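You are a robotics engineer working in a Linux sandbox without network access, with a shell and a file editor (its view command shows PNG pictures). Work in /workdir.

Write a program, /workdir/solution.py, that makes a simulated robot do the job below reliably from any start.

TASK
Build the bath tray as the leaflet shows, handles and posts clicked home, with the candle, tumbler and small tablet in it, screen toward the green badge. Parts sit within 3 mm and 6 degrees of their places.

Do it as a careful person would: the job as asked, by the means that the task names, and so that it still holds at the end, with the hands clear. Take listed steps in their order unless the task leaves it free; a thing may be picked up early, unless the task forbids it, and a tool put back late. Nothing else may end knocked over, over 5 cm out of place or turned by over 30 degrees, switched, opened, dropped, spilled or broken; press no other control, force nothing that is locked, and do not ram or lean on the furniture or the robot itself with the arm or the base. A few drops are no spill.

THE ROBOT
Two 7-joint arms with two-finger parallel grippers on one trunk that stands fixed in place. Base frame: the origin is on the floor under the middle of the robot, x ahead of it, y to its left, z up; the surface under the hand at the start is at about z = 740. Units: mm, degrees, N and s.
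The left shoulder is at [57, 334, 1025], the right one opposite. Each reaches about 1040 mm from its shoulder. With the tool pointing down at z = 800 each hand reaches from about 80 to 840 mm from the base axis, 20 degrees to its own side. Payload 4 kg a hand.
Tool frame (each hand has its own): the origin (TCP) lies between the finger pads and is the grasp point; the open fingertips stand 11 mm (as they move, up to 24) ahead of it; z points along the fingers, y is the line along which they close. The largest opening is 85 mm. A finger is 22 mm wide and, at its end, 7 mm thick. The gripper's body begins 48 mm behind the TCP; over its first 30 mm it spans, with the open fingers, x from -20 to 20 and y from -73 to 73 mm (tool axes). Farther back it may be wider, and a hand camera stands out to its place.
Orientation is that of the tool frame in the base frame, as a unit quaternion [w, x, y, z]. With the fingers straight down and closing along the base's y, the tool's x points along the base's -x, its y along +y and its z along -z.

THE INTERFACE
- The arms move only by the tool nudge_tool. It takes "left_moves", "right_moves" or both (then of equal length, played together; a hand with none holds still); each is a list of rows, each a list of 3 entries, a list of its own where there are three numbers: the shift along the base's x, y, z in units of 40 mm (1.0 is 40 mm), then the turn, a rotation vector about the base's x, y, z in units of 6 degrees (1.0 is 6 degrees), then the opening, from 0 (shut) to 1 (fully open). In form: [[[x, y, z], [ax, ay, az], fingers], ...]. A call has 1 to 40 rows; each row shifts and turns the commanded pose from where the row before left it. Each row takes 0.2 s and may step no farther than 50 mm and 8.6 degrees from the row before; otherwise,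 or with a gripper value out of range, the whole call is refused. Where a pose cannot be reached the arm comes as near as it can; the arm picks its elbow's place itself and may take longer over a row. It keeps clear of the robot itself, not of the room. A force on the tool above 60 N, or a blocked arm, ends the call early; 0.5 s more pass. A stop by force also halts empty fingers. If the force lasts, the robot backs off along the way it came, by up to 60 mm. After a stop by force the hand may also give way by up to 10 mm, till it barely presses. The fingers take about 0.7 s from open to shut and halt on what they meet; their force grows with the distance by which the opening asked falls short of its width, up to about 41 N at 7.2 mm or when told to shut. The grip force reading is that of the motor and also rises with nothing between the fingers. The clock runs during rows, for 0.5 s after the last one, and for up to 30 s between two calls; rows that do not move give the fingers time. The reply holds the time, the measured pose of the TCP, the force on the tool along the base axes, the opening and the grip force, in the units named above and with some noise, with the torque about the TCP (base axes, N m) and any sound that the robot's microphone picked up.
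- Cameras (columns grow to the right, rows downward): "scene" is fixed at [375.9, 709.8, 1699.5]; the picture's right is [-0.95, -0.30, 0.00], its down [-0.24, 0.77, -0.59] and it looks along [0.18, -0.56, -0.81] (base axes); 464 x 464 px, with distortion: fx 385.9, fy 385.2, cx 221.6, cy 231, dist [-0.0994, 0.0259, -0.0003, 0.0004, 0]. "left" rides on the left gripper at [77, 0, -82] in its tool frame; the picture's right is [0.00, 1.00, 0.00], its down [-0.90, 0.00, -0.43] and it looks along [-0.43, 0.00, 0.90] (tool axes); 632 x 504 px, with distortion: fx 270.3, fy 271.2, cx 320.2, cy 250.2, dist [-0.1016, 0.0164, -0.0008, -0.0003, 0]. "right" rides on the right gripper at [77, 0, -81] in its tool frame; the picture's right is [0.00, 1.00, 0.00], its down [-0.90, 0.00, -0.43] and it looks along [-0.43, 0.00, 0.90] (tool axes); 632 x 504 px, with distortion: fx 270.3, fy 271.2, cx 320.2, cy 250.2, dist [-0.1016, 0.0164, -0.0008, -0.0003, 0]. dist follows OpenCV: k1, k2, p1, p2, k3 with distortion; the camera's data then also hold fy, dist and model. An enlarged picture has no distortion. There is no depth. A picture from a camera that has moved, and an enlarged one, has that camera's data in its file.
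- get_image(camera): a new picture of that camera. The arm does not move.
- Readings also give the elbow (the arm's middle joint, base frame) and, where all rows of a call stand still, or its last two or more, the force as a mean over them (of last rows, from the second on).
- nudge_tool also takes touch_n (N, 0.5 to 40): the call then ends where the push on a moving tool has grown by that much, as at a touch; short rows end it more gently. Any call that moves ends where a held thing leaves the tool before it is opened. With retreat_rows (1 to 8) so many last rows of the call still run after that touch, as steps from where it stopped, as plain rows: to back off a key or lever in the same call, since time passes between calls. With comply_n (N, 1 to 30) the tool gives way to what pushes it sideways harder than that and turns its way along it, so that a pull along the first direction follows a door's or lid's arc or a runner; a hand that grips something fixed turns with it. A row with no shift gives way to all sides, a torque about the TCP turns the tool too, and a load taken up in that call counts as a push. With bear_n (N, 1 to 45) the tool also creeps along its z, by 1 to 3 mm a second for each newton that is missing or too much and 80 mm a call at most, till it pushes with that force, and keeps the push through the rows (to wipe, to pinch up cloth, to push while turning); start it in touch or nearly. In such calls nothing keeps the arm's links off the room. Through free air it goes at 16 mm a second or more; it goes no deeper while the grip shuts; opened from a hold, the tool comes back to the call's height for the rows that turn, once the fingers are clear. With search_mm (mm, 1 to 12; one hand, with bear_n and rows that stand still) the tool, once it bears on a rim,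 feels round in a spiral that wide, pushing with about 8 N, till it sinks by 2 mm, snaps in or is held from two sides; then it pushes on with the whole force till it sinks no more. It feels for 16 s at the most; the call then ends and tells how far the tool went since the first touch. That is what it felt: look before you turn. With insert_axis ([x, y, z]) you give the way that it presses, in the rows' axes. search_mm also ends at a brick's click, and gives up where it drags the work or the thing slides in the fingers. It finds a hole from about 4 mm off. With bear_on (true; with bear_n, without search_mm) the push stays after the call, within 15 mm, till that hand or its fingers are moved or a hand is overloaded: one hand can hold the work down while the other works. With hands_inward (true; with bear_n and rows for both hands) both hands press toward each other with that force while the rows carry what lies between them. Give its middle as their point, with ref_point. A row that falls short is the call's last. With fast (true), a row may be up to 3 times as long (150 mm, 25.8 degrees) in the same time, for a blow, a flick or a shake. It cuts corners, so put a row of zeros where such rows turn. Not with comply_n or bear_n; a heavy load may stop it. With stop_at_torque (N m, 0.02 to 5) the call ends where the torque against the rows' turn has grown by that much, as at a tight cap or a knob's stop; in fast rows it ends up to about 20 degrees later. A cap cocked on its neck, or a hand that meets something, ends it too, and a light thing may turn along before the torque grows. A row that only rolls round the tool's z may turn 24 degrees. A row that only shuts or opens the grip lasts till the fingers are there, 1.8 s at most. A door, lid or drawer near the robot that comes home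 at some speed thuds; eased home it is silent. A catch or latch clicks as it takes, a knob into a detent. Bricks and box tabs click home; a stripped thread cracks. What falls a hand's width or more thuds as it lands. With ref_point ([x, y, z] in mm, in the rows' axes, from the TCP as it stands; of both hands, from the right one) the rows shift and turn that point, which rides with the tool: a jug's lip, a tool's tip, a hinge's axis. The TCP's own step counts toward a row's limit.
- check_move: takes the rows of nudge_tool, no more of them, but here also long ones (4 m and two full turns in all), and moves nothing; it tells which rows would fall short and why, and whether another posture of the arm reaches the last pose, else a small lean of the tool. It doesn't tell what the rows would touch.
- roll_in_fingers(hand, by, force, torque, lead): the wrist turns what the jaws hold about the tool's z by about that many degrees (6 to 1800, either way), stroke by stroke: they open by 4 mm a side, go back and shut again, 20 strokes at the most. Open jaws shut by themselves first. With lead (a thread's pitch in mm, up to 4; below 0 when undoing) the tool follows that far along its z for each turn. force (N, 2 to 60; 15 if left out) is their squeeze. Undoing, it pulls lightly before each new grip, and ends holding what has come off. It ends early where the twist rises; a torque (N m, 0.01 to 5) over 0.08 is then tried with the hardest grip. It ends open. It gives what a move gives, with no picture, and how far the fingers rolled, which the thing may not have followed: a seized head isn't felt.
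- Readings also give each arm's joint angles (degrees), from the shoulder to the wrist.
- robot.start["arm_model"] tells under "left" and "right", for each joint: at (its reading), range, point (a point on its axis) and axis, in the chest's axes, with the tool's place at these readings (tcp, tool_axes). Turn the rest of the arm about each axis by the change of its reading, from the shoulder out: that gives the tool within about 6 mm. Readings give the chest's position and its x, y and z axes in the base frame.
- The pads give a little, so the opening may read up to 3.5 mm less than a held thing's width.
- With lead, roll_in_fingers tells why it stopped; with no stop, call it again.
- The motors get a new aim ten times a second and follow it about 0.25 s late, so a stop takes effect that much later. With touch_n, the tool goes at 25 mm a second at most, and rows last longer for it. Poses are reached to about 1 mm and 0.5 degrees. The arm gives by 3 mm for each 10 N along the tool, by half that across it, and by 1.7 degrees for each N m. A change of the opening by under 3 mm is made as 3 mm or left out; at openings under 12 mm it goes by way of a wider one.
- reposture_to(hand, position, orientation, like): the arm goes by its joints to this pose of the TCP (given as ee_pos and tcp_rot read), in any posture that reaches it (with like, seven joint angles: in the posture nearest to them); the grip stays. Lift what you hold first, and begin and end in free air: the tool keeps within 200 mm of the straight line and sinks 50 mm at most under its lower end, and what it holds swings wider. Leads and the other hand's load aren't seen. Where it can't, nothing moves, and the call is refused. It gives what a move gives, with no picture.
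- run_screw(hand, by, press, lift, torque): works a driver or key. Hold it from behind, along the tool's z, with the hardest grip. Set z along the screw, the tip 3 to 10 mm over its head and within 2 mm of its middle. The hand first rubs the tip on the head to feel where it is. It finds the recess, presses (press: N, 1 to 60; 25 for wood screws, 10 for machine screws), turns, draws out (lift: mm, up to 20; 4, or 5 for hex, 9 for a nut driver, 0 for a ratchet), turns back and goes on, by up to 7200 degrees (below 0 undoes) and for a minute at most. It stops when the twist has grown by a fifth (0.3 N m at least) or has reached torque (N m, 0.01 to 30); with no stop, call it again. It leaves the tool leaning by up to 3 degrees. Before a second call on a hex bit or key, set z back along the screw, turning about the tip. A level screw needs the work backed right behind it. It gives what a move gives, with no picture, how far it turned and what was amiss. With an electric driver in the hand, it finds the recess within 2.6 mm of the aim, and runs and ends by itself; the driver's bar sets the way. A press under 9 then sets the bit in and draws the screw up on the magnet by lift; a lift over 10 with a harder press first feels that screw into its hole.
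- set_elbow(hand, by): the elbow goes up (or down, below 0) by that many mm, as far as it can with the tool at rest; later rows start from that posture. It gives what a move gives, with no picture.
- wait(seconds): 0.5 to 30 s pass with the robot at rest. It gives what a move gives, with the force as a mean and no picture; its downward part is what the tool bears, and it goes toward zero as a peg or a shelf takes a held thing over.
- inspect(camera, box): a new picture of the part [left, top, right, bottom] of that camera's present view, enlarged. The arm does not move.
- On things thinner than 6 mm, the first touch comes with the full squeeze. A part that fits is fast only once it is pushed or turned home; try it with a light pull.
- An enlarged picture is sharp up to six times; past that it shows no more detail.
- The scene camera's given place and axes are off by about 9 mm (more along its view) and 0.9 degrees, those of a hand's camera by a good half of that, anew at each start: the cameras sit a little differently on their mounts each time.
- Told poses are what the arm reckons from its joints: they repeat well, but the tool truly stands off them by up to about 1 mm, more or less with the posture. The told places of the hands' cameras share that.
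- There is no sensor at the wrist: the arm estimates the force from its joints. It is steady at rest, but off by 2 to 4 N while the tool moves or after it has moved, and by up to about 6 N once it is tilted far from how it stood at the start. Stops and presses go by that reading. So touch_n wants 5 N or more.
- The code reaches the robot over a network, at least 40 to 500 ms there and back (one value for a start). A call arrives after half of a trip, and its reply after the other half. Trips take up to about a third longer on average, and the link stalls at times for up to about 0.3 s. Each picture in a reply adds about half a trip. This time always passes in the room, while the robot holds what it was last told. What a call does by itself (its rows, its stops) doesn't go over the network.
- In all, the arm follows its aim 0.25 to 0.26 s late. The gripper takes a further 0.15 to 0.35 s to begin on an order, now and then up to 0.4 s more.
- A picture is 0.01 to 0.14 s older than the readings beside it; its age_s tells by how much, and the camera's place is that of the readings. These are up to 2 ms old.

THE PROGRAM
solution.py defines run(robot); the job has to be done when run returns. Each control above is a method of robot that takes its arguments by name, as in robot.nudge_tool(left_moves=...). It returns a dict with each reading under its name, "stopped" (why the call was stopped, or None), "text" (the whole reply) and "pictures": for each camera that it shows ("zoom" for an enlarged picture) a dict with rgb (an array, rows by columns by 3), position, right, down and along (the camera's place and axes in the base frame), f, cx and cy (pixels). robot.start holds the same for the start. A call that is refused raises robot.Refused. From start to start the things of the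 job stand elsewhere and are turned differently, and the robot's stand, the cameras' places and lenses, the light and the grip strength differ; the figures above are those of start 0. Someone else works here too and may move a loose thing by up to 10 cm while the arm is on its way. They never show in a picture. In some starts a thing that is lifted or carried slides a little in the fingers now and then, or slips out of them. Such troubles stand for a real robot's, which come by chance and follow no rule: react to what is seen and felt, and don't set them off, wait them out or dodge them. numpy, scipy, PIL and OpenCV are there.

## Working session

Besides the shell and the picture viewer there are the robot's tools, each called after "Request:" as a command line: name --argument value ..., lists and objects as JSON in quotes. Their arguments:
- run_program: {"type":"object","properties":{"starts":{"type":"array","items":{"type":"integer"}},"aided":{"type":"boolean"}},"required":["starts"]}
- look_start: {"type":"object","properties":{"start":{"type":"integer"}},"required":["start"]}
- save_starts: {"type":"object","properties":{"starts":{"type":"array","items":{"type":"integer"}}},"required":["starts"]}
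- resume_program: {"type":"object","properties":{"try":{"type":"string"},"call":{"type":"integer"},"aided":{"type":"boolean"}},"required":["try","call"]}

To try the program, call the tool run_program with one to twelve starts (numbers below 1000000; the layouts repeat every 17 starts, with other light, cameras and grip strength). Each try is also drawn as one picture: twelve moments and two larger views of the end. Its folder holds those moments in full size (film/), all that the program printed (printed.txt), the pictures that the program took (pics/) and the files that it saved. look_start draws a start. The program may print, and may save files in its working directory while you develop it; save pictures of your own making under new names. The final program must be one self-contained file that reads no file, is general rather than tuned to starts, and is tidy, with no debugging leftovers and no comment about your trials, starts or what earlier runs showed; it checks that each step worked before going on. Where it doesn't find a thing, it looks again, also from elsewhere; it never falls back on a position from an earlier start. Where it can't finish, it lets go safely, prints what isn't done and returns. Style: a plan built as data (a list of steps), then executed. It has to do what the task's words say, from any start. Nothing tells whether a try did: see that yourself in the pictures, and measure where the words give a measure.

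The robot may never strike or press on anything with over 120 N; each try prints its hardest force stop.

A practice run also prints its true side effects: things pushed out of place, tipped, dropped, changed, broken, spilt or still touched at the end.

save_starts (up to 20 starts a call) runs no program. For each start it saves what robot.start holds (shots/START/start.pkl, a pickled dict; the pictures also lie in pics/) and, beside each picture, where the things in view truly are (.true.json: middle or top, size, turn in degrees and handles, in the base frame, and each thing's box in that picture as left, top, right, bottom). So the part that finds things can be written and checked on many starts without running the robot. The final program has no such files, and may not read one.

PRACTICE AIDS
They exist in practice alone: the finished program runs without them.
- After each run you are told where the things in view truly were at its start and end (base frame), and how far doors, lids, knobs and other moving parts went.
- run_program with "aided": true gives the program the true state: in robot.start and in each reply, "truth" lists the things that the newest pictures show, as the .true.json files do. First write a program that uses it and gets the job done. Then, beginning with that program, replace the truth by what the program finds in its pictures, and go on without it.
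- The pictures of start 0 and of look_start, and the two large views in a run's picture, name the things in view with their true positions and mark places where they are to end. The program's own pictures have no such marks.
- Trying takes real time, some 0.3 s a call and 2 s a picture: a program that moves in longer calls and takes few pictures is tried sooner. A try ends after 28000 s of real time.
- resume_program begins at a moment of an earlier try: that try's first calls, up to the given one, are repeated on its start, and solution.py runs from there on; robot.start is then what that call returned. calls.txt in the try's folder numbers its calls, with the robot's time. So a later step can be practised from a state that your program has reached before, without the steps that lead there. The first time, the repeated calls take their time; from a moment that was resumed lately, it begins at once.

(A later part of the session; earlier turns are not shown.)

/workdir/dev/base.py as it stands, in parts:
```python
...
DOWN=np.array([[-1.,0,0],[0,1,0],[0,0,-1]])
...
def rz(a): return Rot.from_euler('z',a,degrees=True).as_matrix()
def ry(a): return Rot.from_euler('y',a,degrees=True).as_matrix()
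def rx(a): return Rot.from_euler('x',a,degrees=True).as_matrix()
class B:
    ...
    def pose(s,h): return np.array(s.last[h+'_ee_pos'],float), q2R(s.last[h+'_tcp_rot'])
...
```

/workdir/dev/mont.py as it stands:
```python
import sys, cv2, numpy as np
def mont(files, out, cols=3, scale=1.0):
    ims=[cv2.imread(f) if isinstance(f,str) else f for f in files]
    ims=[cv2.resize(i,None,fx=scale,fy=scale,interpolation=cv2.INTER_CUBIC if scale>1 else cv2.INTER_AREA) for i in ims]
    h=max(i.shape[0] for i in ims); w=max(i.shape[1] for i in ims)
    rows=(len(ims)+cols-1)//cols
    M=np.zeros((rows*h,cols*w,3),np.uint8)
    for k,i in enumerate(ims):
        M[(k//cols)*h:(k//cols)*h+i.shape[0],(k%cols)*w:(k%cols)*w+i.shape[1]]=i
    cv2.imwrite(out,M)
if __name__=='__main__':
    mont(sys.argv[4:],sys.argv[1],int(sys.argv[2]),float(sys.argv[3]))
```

View /workdir/dev/m.png

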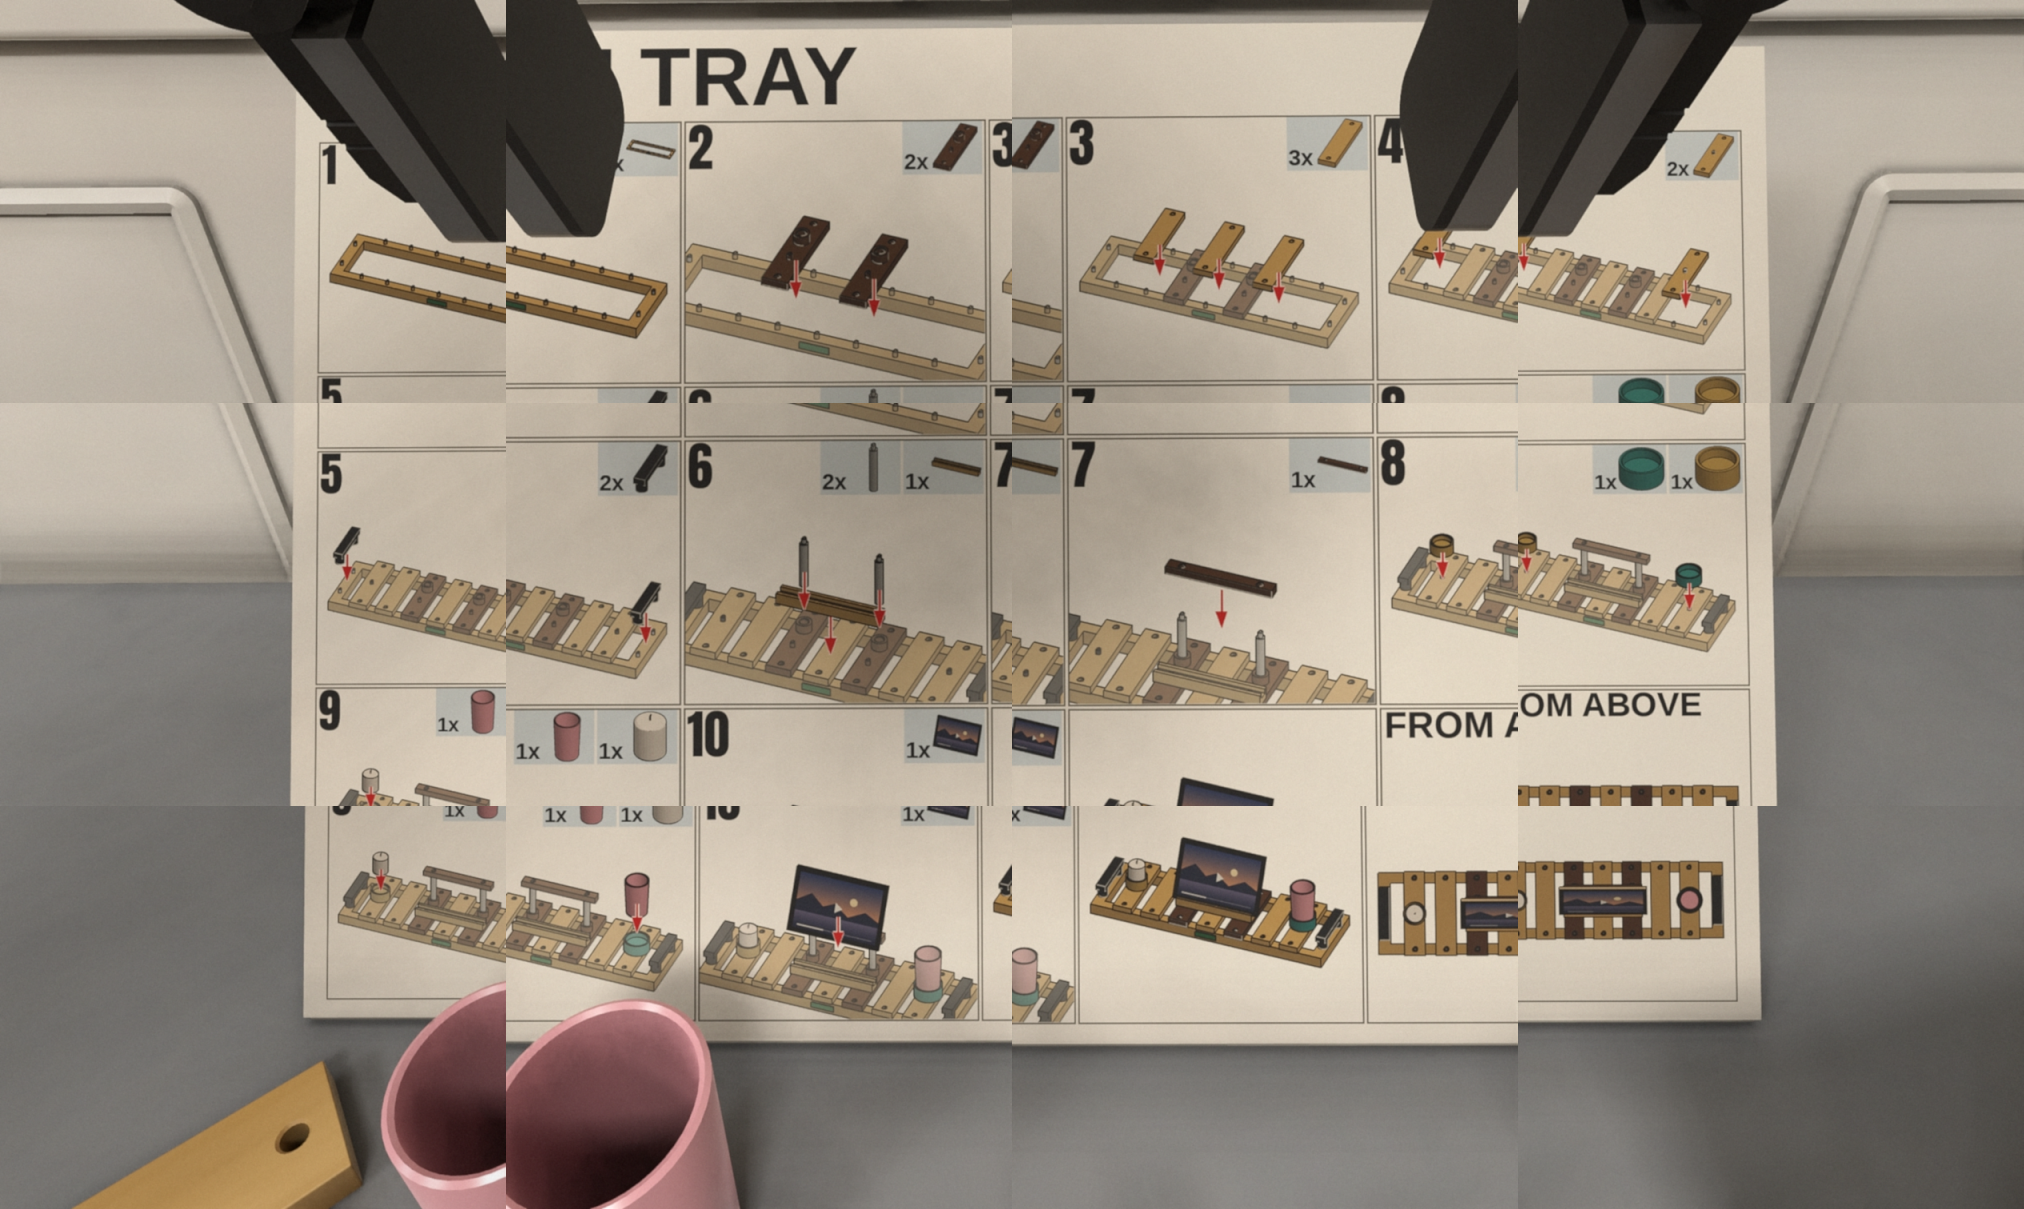

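View /workdir/dev/m2.png

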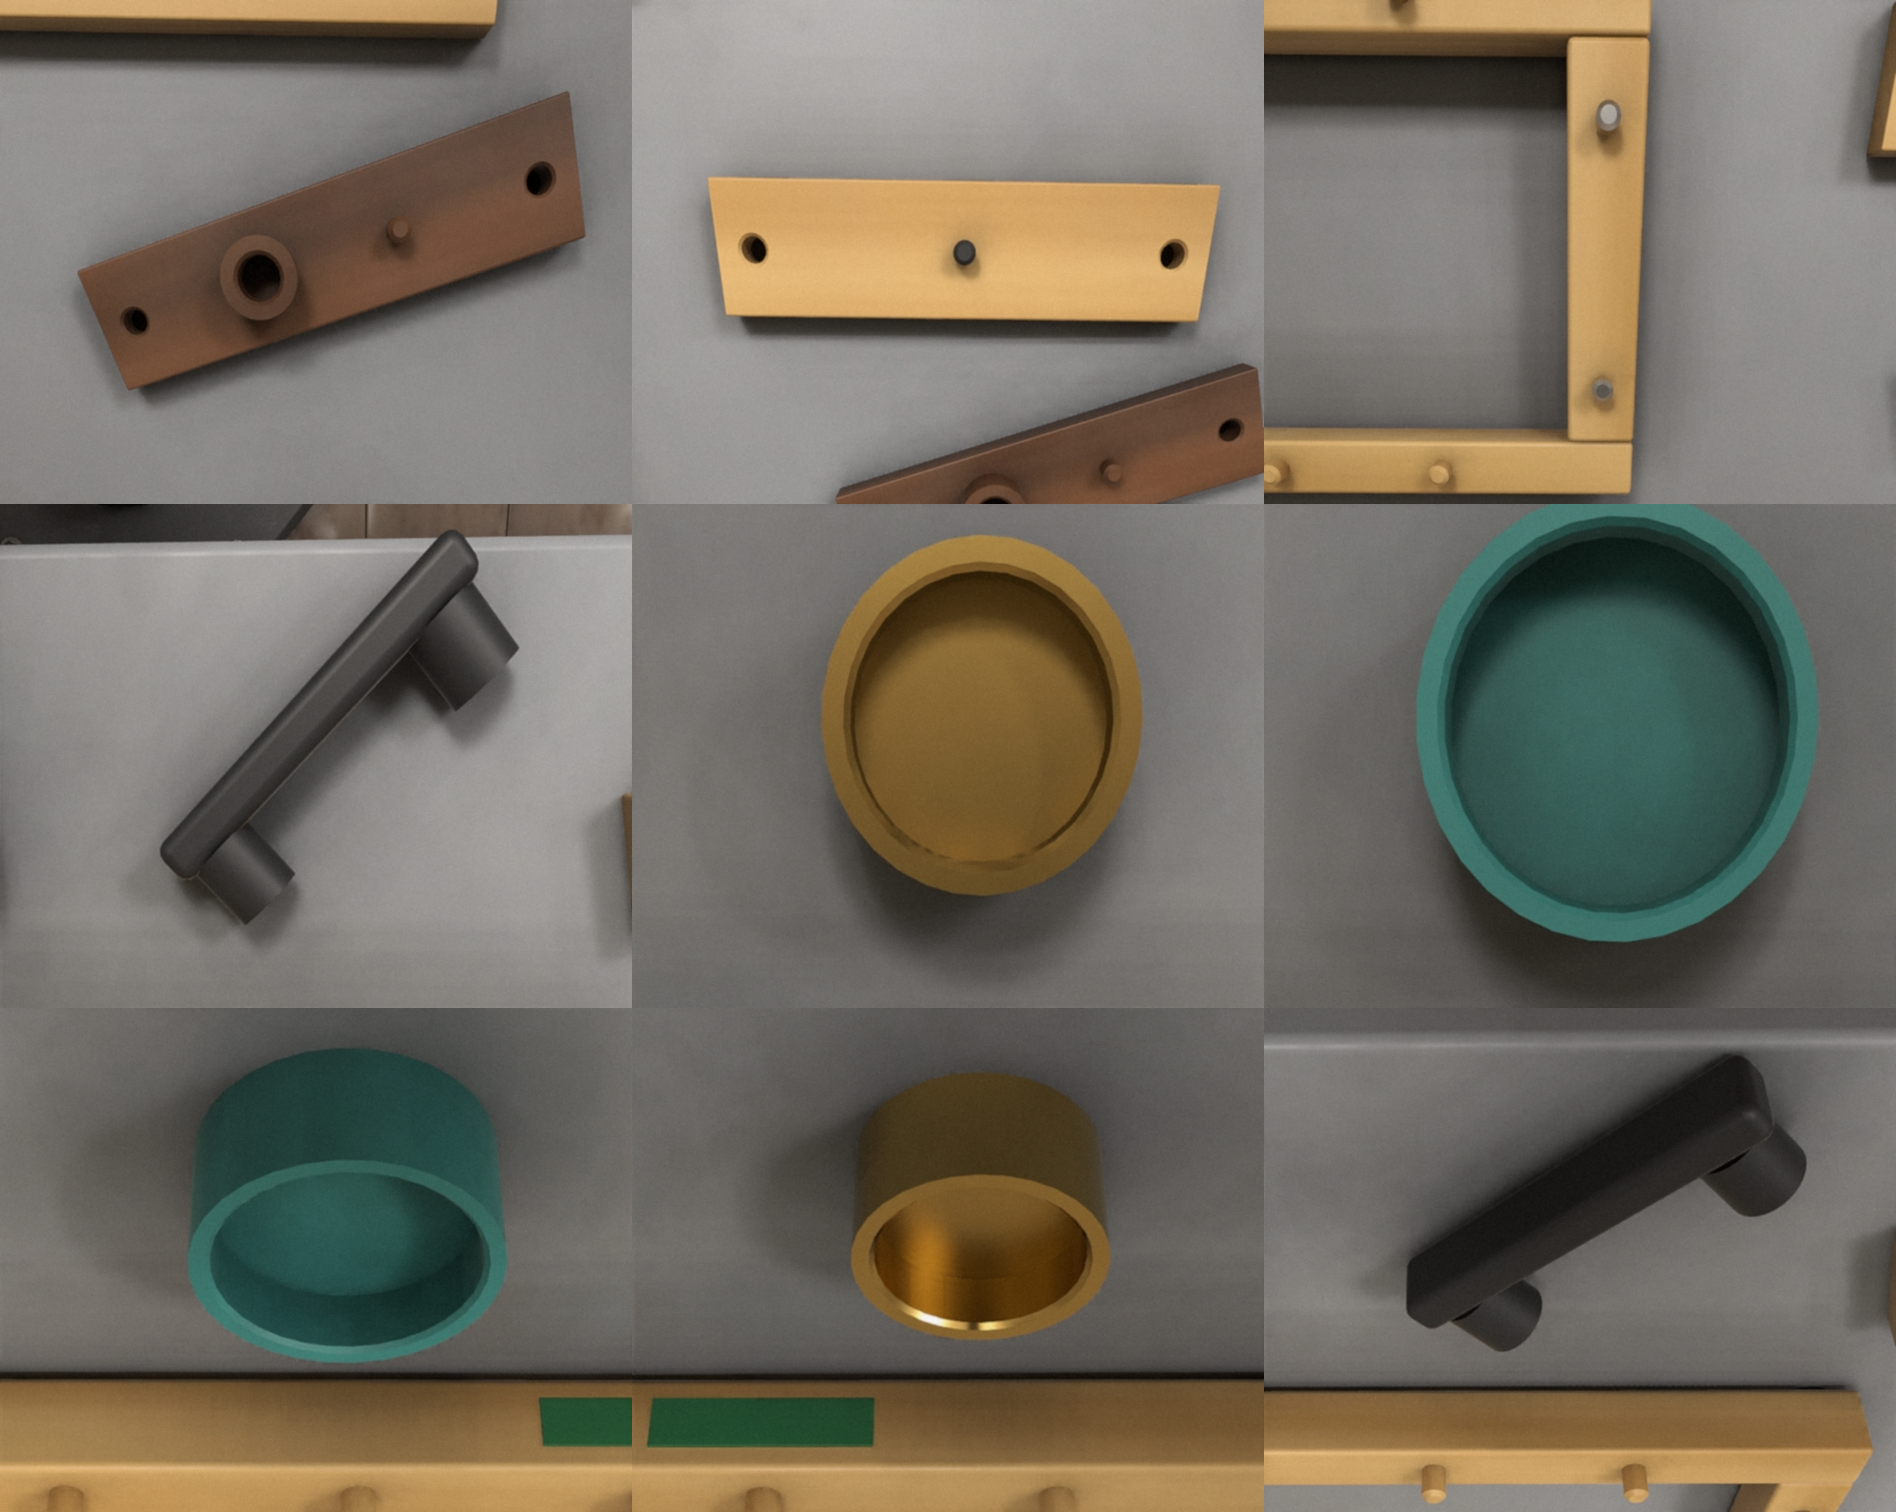

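```bash
cd /workdir; python3 dev/mont.py dev/m.png 3 0.9 runs/004_start0/pics/{050,052,056,058,067,070}_zoom.png
python3 - <<'E'
import json,pickle,numpy as np
allt={}
for s in range(17):
    seen={}
    for c in ['scene','left','right']:
        for t in json.load(open(f'/workdir/shots/{s}/pics/000_{c}.true.json'))['things']:
            seen[(t['name'],tuple(t.get('centre',[0])))]=t
    for k,t in sorted(seen.items()):
        allt.setdefault(t['name'],[]).append((s,t))
for n,l in allt.items():
    print(n, set((tuple(t['size']),tuple(t['foot_top_z']),t['tilt']) for s,t in l))
    print('   ',' '.join(f"{s}:({t['centre'][0]:.0f},{t['centre'][1]:.0f},{t['yaw']:.0f})" for s,t in l))
E
```

```text
back bar {((180.0, 20.0, 14.0), (740.0, 754.0), 0)}
    0:(702,-391,110) 1:(835,-335,83) 2:(865,-307,-165) 3:(788,-322,102) 4:(718,-495,-70) 5:(754,-248,-118) 6:(720,-362,-76) 7:(637,-434,103) 8:(809,-274,4) 9:(698,-499,-62) 10:(719,-471,33) 11:(808,-208,-8) 12:(825,-213,153) 13:(803,-358,-99) 14:(786,-332,130) 15:(750,-307,159) 16:(746,-364,87)
bath tray frame {((550.0, 172.0, 39.0), (740.0, 779.0), 0)}
    0:(535,12,-91) 1:(530,-60,-91) 2:(564,27,-90) 3:(545,100,-90) 4:(500,14,-93) 5:(536,160,-92) 6:(555,57,-90) 7:(506,-9,-93) 8:(569,36,-89) 9:(559,-50,-90) 10:(555,-29,-90) 11:(495,0,-90) 12:(543,130,-90) 13:(562,-14,-89) 14:(508,41,-90) 15:(554,88,-89) 16:(501,62,-87)
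grooved ledge {((180.0, 26.0, 20.0), (740.0, 760.0), 0)}
    0:(602,-407,-86) 1:(734,-544,91) 2:(633,-361,-89) 3:(646,-338,-93) 4:(817,-318,-83) 5:(625,-346,-84) 6:(615,-365,-91) 7:(565,-405,-90) 8:(650,-351,-82) 9:(810,-294,-94) 10:(707,-376,-1) 11:(701,-515,-70) 12:(642,-296,-87) 13:(643,-421,-81) 14:(579,-395,-87) 15:(602,-296,-92) 16:(592,-338,89)
peg slat {((44.0, 176.0, 23.0), (740.0, 763.0), 0)}
    0:(389,-444,-17) 0:(482,459,179) 1:(367,-447,3) 1:(507,322,111) 2:(371,-351,9) 2:(466,486,-5) 3:(374,-347,6) 3:(465,548,-1) 4:(325,-367,175) 4:(424,418,6) 5:(367,-347,-10) 5:(467,553,-2) 6:(380,-299,163) 6:(462,557,176) 7:(318,-384,-8) 7:(421,421,1) 8:(373,-376,7) 8:(480,436,-2) 9:(398,-547,-179) 9:(464,356,-176) 10:(354,-461,-1) 10:(447,397,2) 11:(320,-479,169) 11:(406,394,1) 12:(397,-236,-2) 12:(461,604,10) 13:(376,-407,13) 13:(628,425,-1) 14:(304,-176,-176) 14:(434,503,-13) 15:(376,-285,-9) 15:(474,506,2) 16:(365,-357,3) 16:(402,461,11)
plain slat {((44.0, 176.0, 14.0), (740.0, 754.0), 0)}
    0:(374,366,-166) 0:(482,-386,-1) 0:(754,316,40) 1:(363,313,-179) 1:(469,-474,-2) 1:(718,327,100) 2:(387,408,-8) 2:(466,-369,2) 2:(630,453,-4) 3:(385,480,5) 3:(470,-320,7) 3:(690,297,0) 4:(342,451,-7) 4:(411,-416,-6) 4:(645,465,6) 5:(395,572,4) 5:(477,-258,0) 5:(711,552,-19) 6:(373,438,12) 6:(512,-368,148) 6:(711,500,-53) 7:(342,396,1) 7:(423,-395,7) 7:(674,490,32) 8:(391,532,7) 8:(475,-347,-1) 8:(634,481,177) 9:(384,332,4) 9:(476,-451,-3) 9:(591,411,35) 10:(370,363,-1) 10:(469,-455,0) 10:(650,457,-8) 11:(337,476,-174) 11:(419,-450,-179) 11:(586,392,162) 12:(362,636,1) 12:(481,-258,1) 12:(717,630,51) 13:(375,413,-3) 13:(477,-418,-3) 13:(733,412,-161) 14:(335,458,-6) 14:(399,-370,-19) 14:(665,491,174) 15:(395,590,9) 15:(479,-332,2) 15:(674,513,8) 16:(311,466,-3) 16:(432,-367,0)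 16:(629,531,-44)
small tablet {((200.0, 7.0, 135.0), (748.0, 880.0), 16)}
    0:(728,-178,-76) 1:(685,-227,-106) 2:(743,-110,-99) 3:(733,-115,-110) 4:(698,-181,-95) 5:(776,21,-84) 6:(727,-121,-105) 7:(716,-119,-84) 8:(753,-129,-100) 9:(699,-227,-86) 10:(725,-225,-98) 11:(641,-157,-86) 12:(701,-31,-93) 13:(712,-159,-102) 14:(664,-122,-105) 15:(729,-59,-98) 16:(714,-133,-73)
socket slat {((44.0, 176.0, 30.0), (740.0, 770.0), 0)}
    0:(545,-399,0) 0:(569,496,-163) 1:(584,-451,-12) 1:(673,466,105) 2:(543,-356,1) 2:(561,476,1) 3:(553,-291,-6) 3:(593,535,-1) 4:(511,-405,-13) 4:(531,434,4) 5:(559,607,-20) 5:(879,-213,158) 6:(561,475,-18) 6:(868,-249,24) 7:(503,-404,-4) 7:(520,377,-3) 8:(547,-375,2) 8:(564,436,-1) 9:(591,-484,0) 9:(728,335,-18) 10:(539,-426,-2) 10:(557,410,-174) 11:(488,421,-2) 11:(529,-504,-178) 12:(556,-263,0) 12:(588,552,-4) 13:(529,491,-16) 13:(551,-429,-5) 14:(498,-378,-5) 14:(546,481,2) 15:(545,-331,2) 15:(566,616,-168) 16:(493,480,-9) 16:(510,-365,9)
tray handle {((22.0, 112.0, 33.0), (740.0, 773.0), 0), ((22.0, 112.0, 33.0), (740.0, 762.0), 90)}
    0:(361,189,-137) 1:(382,113,148) 2:(396,238,-146) 3:(369,325,123) 4:(339,193,-4) 5:(330,515,4) 6:(380,273,47) 7:(339,225,-43) 8:(421,271,8) 9:(401,133,178) 10:(375,208,-50) 11:(313,270,177) 12:(362,359,-16) 13:(372,186,162) 14:(349,263,-49) 15:(384,295,154) 16:(336,163,-10)
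tumbler {((55.0, 54.0, 88.0), (740.0, 828.0), 0)}
    0:(781,167,50) 1:(784,82,-8) 2:(790,419,179) 3:(724,452,16) 4:(685,194,-131) 5:(687,99,158) 6:(789,207,-167) 7:(712,308,176) 8:(733,168,47) 9:(764,181,48) 10:(806,124,-176) 11:(724,54,-68) 12:(717,415,115) 13:(748,252,-177) 14:(748,249,88) 15:(729,252,-81) 16:(671,313,119)
tumbler holder {((59.0, 59.0, 27.0), (740.0, 767.0), 0)}
    0:(380,-57,-132) 1:(367,-106,119) 2:(410,-38,173) 3:(402,127,0) 4:(319,-55,155) 5:(377,90,-115) 6:(400,22,-63) 7:(347,-26,46) 8:(413,44,-9) 9:(388,-100,-138) 10:(376,-77,-147) 11:(352,-22,-96) 12:(365,84,46) 13:(407,-38,78) 14:(335,6,-102) 15:(366,48,4) 16:(343,35,-113)
votive candle {((38.0, 38.0, 46.0), (740.0, 786.0), 0)}
    0:(694,487,-7) 1:(710,244,-50) 2:(759,186,101) 3:(714,549,65) 4:(700,329,-153) 5:(731,348,98) 6:(770,113,37) 7:(710,77,-80) 8:(777,350,-65) 9:(699,86,-130) 10:(694,288,-18) 11:(675,255,-151) 12:(677,286,111) 13:(788,109,-12) 14:(655,254,-52) 15:(535,462,-174) 16:(644,207,115)
votive dish {((48.0, 48.0, 25.0), (740.0, 765.0), 0)}
    0:(382,61,-21) 1:(374,-12,-93) 2:(407,95,66) 3:(413,201,0) 4:(351,83,123) 5:(358,271,-4) 6:(379,136,153) 7:(327,82,154) 8:(416,155,30) 9:(402,12,105) 10:(364,29,117) 11:(351,61,-149) 12:(370,197,54) 13:(416,83,-12) 14:(340,125,157) 15:(380,189,-169) 16:(350,279,61)
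```

View /workdir/dev/m.png

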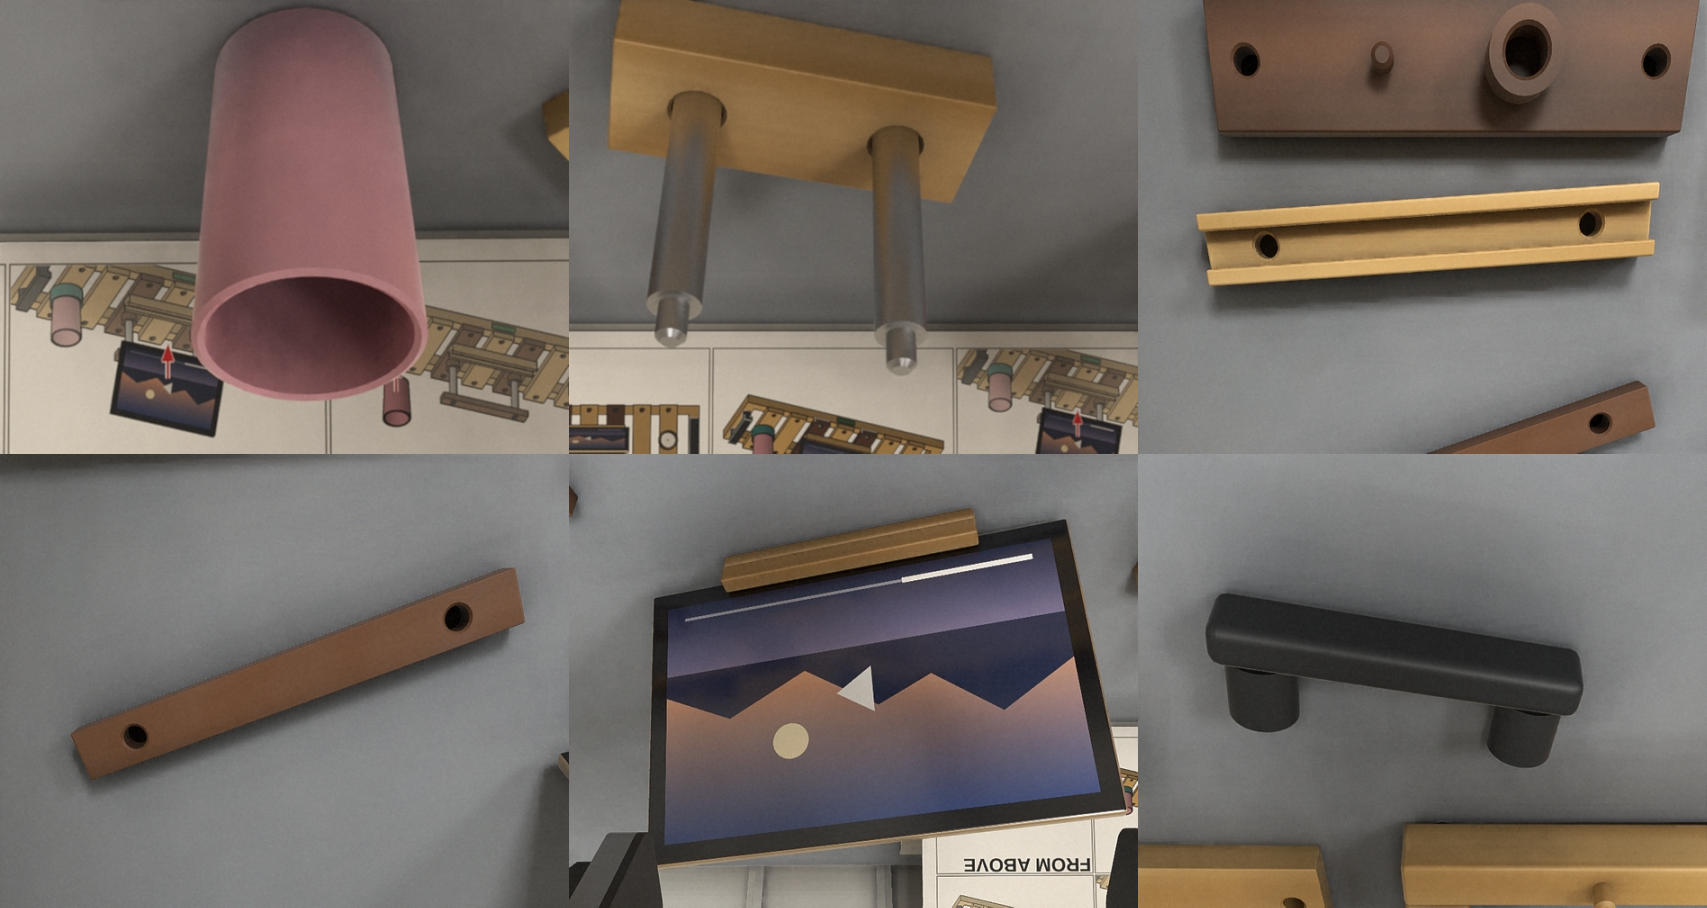

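```bash
cd /workdir
cat dev/base.py > solution.py; cat >> solution.py <<'E'
import time
def run(robot):
    b=B(robot); log=[]
    t0=time.time()
    def go(h,p=None,R=None,**k):
        q0=b.last[h+'_joint angles']; P0=b.pose(h)
        r=b.go(h,p,R,**k); print('    ',r[h+'_joint angles'],r[h+'_elbow'],[l for l in r['text'].split('\n') if not l.startswith(('left_','right_','chest','t:'))], round(time.time()-t0,1))
        log.append((h,q0,P0,r[h+'_joint angles'],b.pose(h)))
    r=robot.check_move(left_moves=[[[0,0,0],[0,0,-10],1]]); print(r)
    r=robot.check_move(left_moves=[[[0,0,0],[0,0,15],1],[[0,0,0],[0,0,15],1],[[12,0,0],[0,0,0],1]]); print(r)
    r=robot.check_move(left_moves=[[[0,0,0],[0,0,15],1]]); print(r)
    for h,s in (('right',-1),('left',1)):
        go(h,[500,s*400,1040],rz(s*90)@DOWN)
        go(h,[500,s*400,1040],rz(s*180)@DOWN)
    for h,s in (('right',-1),('left',1)):
        R=rz(s*180)@DOWN
        robot.get_image(camera=h)
        go(h,[535,s*60,1040],R)
        robot.get_image(camera=h)
        go(h,[535,s*60,840],R,op=0.52,still=3)
        go(h,[535,s*60,840],R,op=0.52,still=3)
        go(h,[535,s*60,840],R,op=0.52,still=3)
        robot.get_image(camera=h); robot.get_image(camera='scene')
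        go(h,[380,s*60,840],R)
        go(h,[330,s*300,840],R)
        go(h,[330,s*300,840],rz(s*270)@DOWN)
        go(h,[400,s*600,840],rz(s*270)@DOWN)
        go(h,[700,s*500,900],rz(s*270)@DOWN)
        go(h,[700,s*500,900],rz(s*180)@DOWN)
        go(h,[700,s*500,900],rz(s*90)@DOWN)
        go(h,[850,s*500,950],ry(-30)@rz(s*90)@DOWN)
        go(h,[500,s*400,950],rz(s*90)@DOWN)
        go(h,[500,s*300,950],rx(-s*70)@rz(s*90)@DOWN)
        go(h,[500,s*400,950],rz(s*180)@DOWN)
        go(h,[500,s*400,950],rz(s*270)@DOWN)
        go(h,[500,s*300,900],rx(-s*70)@rz(s*270)@DOWN)
        robot.get_image(camera='scene')
        go(h,[500,s*400,950],rz(s*270)@DOWN)
        go(h,[500,s*400,1040],R,op=1)
    pickle.dump((robot.start['arm_model'],log),open('log.pkl','wb'))
E
```

```text
(no output)
```

Request:
run_program --starts '[17]'

```text
start 17: the program ran to its end; ended at 98 s after 55 calls; force stops 0; side effects: none; picture: runs/005_start17/film.png
truly, at the start (base frame, mm): bath tray frame middle [535.0, 12.0, 759.0], turned -91.0 degrees; peg slat middle [482.0, 459.0, 751.0], turned 179.0 degrees; plain slat middle [482.0, -386.0, 747.0], turned -1.0 degrees; socket slat middle [569.0, 496.0, 755.0], turned -163.0 degrees; plain slat middle [374.0, 366.0, 747.0], turned -166.0 degrees; socket slat middle [545.0, -399.0, 755.0], turned 0.0 degrees; plain slat middle [754.0, 316.0, 747.0], turned 40.0 degrees; peg slat middle [389.0, -444.0, 751.0], turned -17.0 degrees; back bar middle [702.0, -391.0, 747.0], turned 110.0 degrees; grooved ledge middle [602.0, -407.0, 750.0], turned -86.0 degrees; votive dish middle [382.0, 61.0, 753.0], turned -21.0 degrees; tumbler holder middle [380.0, -57.0, 754.0], turned -132.0 degrees; votive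 candle middle [694.0, 487.0, 763.0], turned -7.0 degrees; tumbler middle [781.0, 167.0, 784.0], turned 50.0 degrees; small tablet middle [728.0, -178.0, 814.0], turned -76.0 degrees; tray handle middle [361.0, 189.0, 751.0], turned -137.0 degrees
truly, at the end (base frame, mm): bath tray frame middle [535.0, 12.0, 759.0], turned -91.0 degrees; peg slat middle [482.0, 459.0, 751.0], turned 179.0 degrees; plain slat middle [482.0, -386.0, 747.0], turned -1.0 degrees; socket slat middle [569.0, 496.0, 755.0], turned -163.0 degrees; plain slat middle [374.0, 366.0, 747.0], turned -166.0 degrees; socket slat middle [545.0, -399.0, 755.0], turned 0.0 degrees; plain slat middle [754.0, 316.0, 747.0], turned 40.0 degrees; peg slat middle [389.0, -444.0, 751.0], turned -17.0 degrees; back bar middle [702.0, -391.0, 747.0], turned 110.0 degrees; grooved ledge middle [602.0, -407.0, 750.0], turned -86.0 degrees; votive dish middle [382.0, 61.0, 753.0], turned -21.0 degrees; tumbler holder middle [380.0, -57.0, 754.0], turned -132.0 degrees; votive candle middle [694.0, 487.0, 763.0], turned -7.0 degrees; tumbler middle [781.0, 167.0, 784.0], turned 50.0 degrees; small tablet middle [728.0, -178.0, 814.0], turned -76.0 degrees; tray handle middle [361.0, 189.0, 751.0], turned -137.0 degrees
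3.1, -46.2, 89.6, 33.3] [434.0, 332.0, 1217.0] ["left joints allow a turn about the tool's z of: [150.0, -210.0]"] 44.8
go left [700. 500. 900.] -> [700.4 500.1 900.9] rot err [-0.08 -0.24  0.16] F [1.3, -1.4, 0.3] w 44.4 t 77.2 None []
     [-2.0, 59.4, 42.4, 43.4, -35.8, 86.1, 119.6] [424.1, 349.9, 1234.8] ["left joints allow a turn about the tool's z of: [60.0, -300.0]"] 46.5
go left [850. 500. 950.] -> [849.9 500.3 949.9] rot err [-0.26  0.26  0.02] F [0.5, -0.8, -0.4] w 44.4 t 78.9 None []
     [-3.3, 58.0, 38.1, 43.2, -47.5, 60.4, 123.1] [417.9, 358.1, 1243.9] ["left joints allow a turn about the tool's z of: [60.0, -300.0]"] 47.4
go left [500. 400. 950.] -> [499.1 399.9 949.8] rot err [ 0.08 -0.24 -0.16] F [-0.8, -2.1, 0.2] w 44.4 t 81.6 None []
     [24.7, 29.2, 50.9, 96.7, -24.5, 65.6, 123.0] [253.0, 249.2, 1390.0] ["left joints allow a turn about the tool's z of: [70.0, -330.0]"] 48.8
go left [500. 300. 950.] -> [500.7 299.9 950.2] rot err [-0.08  0.13 -0.09] F [0.5, -1.1, -0.2] w 44.4 t 84.1 None []
     [-19.6, 49.7, 18.2, 93.2, -61.1, 101.4, 153.7] [361.0, 442.9, 1296.0] ["left joints allow a turn about the tool's z of: [130.0, -330.0]"] 50.3
go left [500. 400. 950.] -> [501.  400.5 950.5] rot err [ 0.11 -0.    0.34] F [1.6, -2.1, -0.8] w 44.4 t 87.6 None []
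     [28.9, 32.6, 59.4, 96.1, -29.8, 68.7, 37.5] [266.0, 226.0, 1377.1] ["left joints allow a turn about the tool's z of: [160.0, -240.0]"] 52.1
go left [500. 400. 950.] -> [499.7 400.8 950.2] rot err [ 0.32 -0.32 -0.32] F [-0.4, -1.2, 0.6] w 44.4 t 90.6 None []
     [37.0, 44.5, 82.2, 96.8, -44.9, 79.3, -37.5] [306.0, 159.0, 1320.9] ["left joints allow a turn about the tool's z of: [250.0, -160.0]"] 53.8
go left [500. 300. 900.] -> [499.3 299.9 900. ] rot err [-0.37 -0.03 -0.18] F [-0.1, -0.3, -0.6] w 44.4 t 92.9 None []
     [-13.0, 57.6, 29.7, 93.7, -66.6, 106.5, -17.4] [407.1, 416.1, 1246.9] ["left joints allow a turn about the tool's z of: [300.0, -160.0]"] 55.1
go left [500. 400. 950.] -> [500.5 398.9 950.2] rot err [ 0.16 -0.32  0.16] F [-0.1, -3.2, 0.6] w 44.4 t 95.4 None []
     [27.8, 31.2, 56.5, 96.5, -27.8, 67.4, -54.3] [260.1, 234.1, 1382.1] ["left joints allow a turn about the tool's z of: [320.0, -150.0]"] 57.0
go left [ 500.  400. 1040.] -> [ 500.2  400.9 1040. ] rot err [ 0.34 -0.    0.  ] F [2.2, -1.1, 0.0] w 85.2 t 98.3 None []
     [15.8, 21.2, 36.2, 84.9, -12.3, 78.0, 21.1] [211.1, 294.2, 1416.0] ["left joints allow a turn about the tool's z of: [170.0, -240.0]"] 58.8
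```

```bash
cd /workdir; d=$(ls -d runs/* | tail -1); ls $d; head -50 $d/printed.txt | cut -c1-600
```

```text
calls.txt
film
film.png
log.pkl
pics
printed.txt
solution.py
{'stopped': None, 'text': 'every row is in reach', 'every row is in reach': '', 'pictures': {}}
{'stopped': None, 'text': 'left hand would fall short: row 1, 2, 3 (row 1: joint 6, 7 at its end (1 is at the shoulder); short by 1.0 mm and 28.0 degrees; no clear posture reaches the last pose from here)', 'left hand would fall short': 'row 1, 2, 3 (row 1: joint 6, 7 at its end (1 is at the shoulder); short by 1.0 mm and 28.0 degrees; no clear posture reaches the last pose from here)', 'pictures': {}}
{'stopped': None, 'text': 'left hand would fall short: row 1 (row 1: joint 6, 7 at its end (1 is at the shoulder); short by 1.0 mm and 28.0 degrees; another posture of the arm reaches the last pose)', 'left hand would fall short': 'row 1 (row 1: joint 6, 7 at its end (1 is at the shoulder); short by 1.0 mm and 28.0 degrees; another posture of the arm reaches the last pose)', 'pictures': {}}
go right [ 500. -400. 1040.] -> [ 499.4 -399.7 1039.9] rot err [0.16 0.   0.16] F [0.8, 1.6, -0.3] w 85.2 t 3.3 None []
     [-22.0, 20.5, -18.4, 83.5, 6.4, 77.0, 93.5] [192.9, -390.0, 1420.0] ["right joints allow a turn about the tool's z of: [330.0, -130.0]"] 2.0
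go right [ 500. -400. 1040.] -> [ 501.  -400.  1039.8] rot err [ 0.23  0.11 -0.34] F [-0.1, -1.3, 1.4] w 85.2 t 6.3 None []
     [-9.8, 19.6, -0.7, 83.6, 0.0, 76.9, 8.8] [198.2, -359.0, 1421.0] ["right joints allow a turn about the tool's z of: [240.0, -220.0]"] 3.5
go left [ 500.  400. 1040.] -> [ 500.1  392.4 1024.7] rot err [  0.25  -0.25 -26.81] F [-0.1, -0.8, -0.4] w 85.2 t 8.7 None []
     [33.2, 65.6, 119.6, 88.1, -63.6, 117.3, -175.1] [391.1, 131.0, 1194.0] ['left hand out of reach, approached as far as the arm can: row 9 (row 9: joint 6, 7 at its end (1 is at the shoulder); short by 3.0 mm and 4.0 degrees)', "left joints allow a turn about the tool's z of: [360.0, 0.0]"] 4.8
go left [ 500.  400. 1040.] -> [ 499.   393.5 1025. ] rot err [   0.41   -0.   -116.24] F [0.2, -1.9, -0.3] w 85.2 t 9.4 None []
     [33.1, 65.5, 119.6, 88.2, -63.4, 117.3, -175.4] [391.0, 132.0, 1194.1] ['left hand out of reach, approached as far as the arm can: row 1 (row 1: joint 6, 7 at its end (1 is at the shoulder); short by 2.0 mm and 7.0 degrees)', "left joints allow a turn about the tool's z of: [360.0, 0.0]"] 5.2
go right [ 535.  -60. 1040.] -> [ 535.5  -61.1 1040.6] rot err [-0.23  0.34 -0.11] F [-1.8, -0.1, -1.0] w 85.2 t 12.6 None []
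     [26.3, 34.2, -6.3, 60.3, 3.6, 86.1, -31.9] [274.0, -230.0, 1372.9] ["right joints allow a turn about the tool's z of: [160.0, -230.0]"] 7.4
go right [535. -60. 840.] -> [534.9 -58.4 840.4] rot err [-0.34 -0.34 -0.11] F [-0.8, -0.6, 0.2] w 44.4 t 15.8 None []
     [27.0, 43.6, -5.1, 81.6, 4.8, 54.8, -33.5] [321.1, -202.9, 1329.9] ["right joints allow a turn about the tool's z of: [190.0, -250.0]"] 9.5
go right [535. -60. 840.] -> [535.  -60.5 839. ] rot err [0.11 0.   0.34] F [-0.5, -0.1, -0.2] w 44.4 t 17.2 None []
     [26.3, 43.7, -5.5, 81.8, 4.6, 54.7, -32.5] [322.9, -206.1, 1329.9] ["right joints allow a turn about the tool's z of: [190.0, -250.0]"] 10.2
go right [535. -60. 840.] -> [534.8 -60.5 840.2] rot err [ 0.11 -0.11 -0.11] F [-0.1, -0.3, -0.9] w 44.4 t 18.6 None []
     [26.3, 43.6, -5.4, 81.7, 4.5, 54.8, -32.9] [322.2, -206.0, 1330.0] ["right joints allow a turn about the tool's z of: [190.0, -250.0]"] 10.8
go right [380. -60. 840.] -> [379.3 -59.4 839.5] rot err [ 0.11 -0.23 -0.11] F [1.6, -0.6, 0.8] w 44.4 t 20.3 None []
     [36.3, 30.6, -5.4, 108.8, 4.3, 40.5, -44.3] [236.0, -208.0, 1386.8] ["right joints allow a turn about the tool's z of: [200.0, -280.0]"] 12.6
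go right [ 330. -300.  840.] -> [ 330.3 -301.2  840.3] rot err [-0.    0.23 -0.11] F [-1.6, 0.5, -0.4] w 44.4 t 22.2 None []
     [1.4, 17.4, -5.4, 134.5, 3.3, 28.4, -9.6] [185.1, -332.0, 1426.1] ["right joints allow a turn about the tool's z of: [260.0, -280.0]"] 13.7
go right [ 330. -300.  840.] -> [ 331.2 -298.5  840.9] rot err [ 0.24 -0.08 -0.  ] F [0.0, -0.1, -0.6] w 44.4 t 25.2 None []
     [21.7, 17.2, 19.2, 135.2, -12.0, 28.9, -82.8] [180.0, -288.0, 1425.9] ["right joints allow a turn about the tool's z of: [170.0, -360.0]"] 15.2
go right [ 400. -600.  840.] -> [ 399.6 -600.9  839. ] rot err [0.32 0.   0.16] F [0.9, 0.8, 0.9] w 44.4 t 27.4 None []
     [-26.6, 32.7, 17.9, 106.0, -14.2, 43.8, -37.6] [261.9, -436.9, 1378.1] ["right joints allow a turn about the tool's z of: [180.0, -280.0]"] 16.5
go right [ 700. -500.  900.] -> [ 700.4 -499.9  901.1] rot err [-0.32  0.49  0.32] F [-0.3, -0.5, -1.0] w 44.4 t 29.7 None []
     [-8.8, 57.4, 19.2, 41.4, -15.8, 83.4, -68.3] [410.0, -390.1, 1250.0] ["right joints allow a turn about the tool's z of: [110.0, -260.0]"] 17.7
go right [ 700. -500.  900.] -> [ 700.5 -499.6  899.4] rot err [ 0.23  0.11 -0.  ] F [0.3, -0.8, 0.9] w 44.4 t 32.7 None []
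     [-14.3, 56.8, 2.3, 41.6, -2.1, 81.8, 15.8] [400.0, -422.2, 1255.2] ["right joints allow a turn about the tool's z of: [200.0, -170.0]"] 19.3
go right [ 700. -500.  900.] -> [ 700.3 -500.2  900.9] rot err [ 0.24 -0.08 -0.  ] F [0.3, 0.0, 0.2] w 44.4 t 35.6 None []
     [-19.5, 57.5, -14.2, 41.4, 11.8, 82.0, 100.1] [392.1, -453.2, 1252.1] ["right joints allow a turn about the tool's z of: [290.0, -80.0]"] 21.1
go right [ 850. -500.  950.] -> [ 850.1 -500.8  950. ] rot err [ 0.14  0.26 -0.21] F [1.4, 0.8, 0.1] w 44.4 t 37.0 None []
     [-20.6, 57.0, -17.9, 41.6, 9.7, 53.6, 100.6] [387.0, -458.9, 1256.0] ["right joints allow a turn about the tool's z of: [300.0, -80.0]"] 21.9
go right [ 500. -400.  950.] -> [ 498.8 -399.   950.3] rot err [-0.4  -0.24  0.08] F [-1.5, -0.5, 1.3] w 44.4 t 39.7 None []
     [-21.7, 24.8, -18.5, 94.8, 9.2, 61.6, 90.5] [220.1, -400.1, 1407.0] ["right joints allow a turn about the tool's z of: [330.0, -140.0]"] 23.5
go right [ 500. -300.  950.] -> [ 500.9 -300.5  950.7] rot err [0.37 0.11 0.27] F [3.3, 0.7, -0.4] w 44.4 t 42.1 None []
     [-53.0, 56.6, -38.9, 91.4, -32.8, 74.4, 129.0] [265.0, -613.2, 1259.9] ["right joints allow a turn about the tool's z of: [330.0, -130.0]"] 25.0
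go right [ 500. -400.  950.] -> [ 499.6 -400.1  949.2] rot err [-0.34 -0.11 -0.11] F [-0.3, 0.4, -0.8] w 44.4 t 45.6 None []
     [1.0, 23.8, 14.1, 95.5, -6.0, 61.4, 14.8] [231.1, -333.1, 1409.1] ["right joints allow a turn about the tool's z of: [240.0, -230.0]"] 26.8
go right [ 500. -400.  950.] -> [ 499.5 -399.2  950.3] rot err [ 0.49  0.   -0.  ] F [0.8, -1.6, -0.4] w 44.4 t 48.5 None []
     [14.3, 25.8, 34.4, 95.7, -16.4, 63.7, -65.2] [242.2, -290.2, 1402.0] ["right joints allow a turn about the tool's z of: [150.0, -320.0]"] 28.4
go right [ 500. -300.  900.] -> [ 500.4 -300.7  899.6] rot err [-0.28  0.13  0.09] F [3.2, -0.2, -1.1] w 44.4 t 50.9 None []
     [-24.1, 54.4, 10.8, 93.2, -58.6, 94.2, -23.9] [370.2, -474.9, 1269.1] ["right joints allow a turn about the tool's z of: [160.0, -300.0]"] 29.7
go right [ 500. -400.  950.] -> [ 500.4 -399.5  950.2] rot err [ 0.16 -0.49 -0.08] F [-0.1, 0.8, 0.8] w 44.4 t 53.4 None []
     [14.4, 25.5, 34.4, 96.2, -16.3, 62.8, -65.3] [240.0, -290.0, 1403.2] ["right joints allow a turn about the tool's z of: [150.0, -320.0]"] 31.5
go right [ 500. -400. 1040.] -> [ 500.8 -399.5 1040.4] rot err [-0.34 -0.23  0.23] F [0.3, 0.0, -0.6] w 85.2 t 56.3 None []
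     [1.6, 19.3, 15.0, 84.4, -4.8, 76.7, 13.9] [201.1, -331.9, 1420.9] ["right joints allow a turn about the tool's z of: [240.0, -170.0]"] 33.1
go left [ 535.   60. 1040.] -> [ 498.5  392.5 1024.2] rot err [   0.41   -0.   -116.24] F [-0.9, -1.1, -0.2] w 85.2 t 57.2 None []
```

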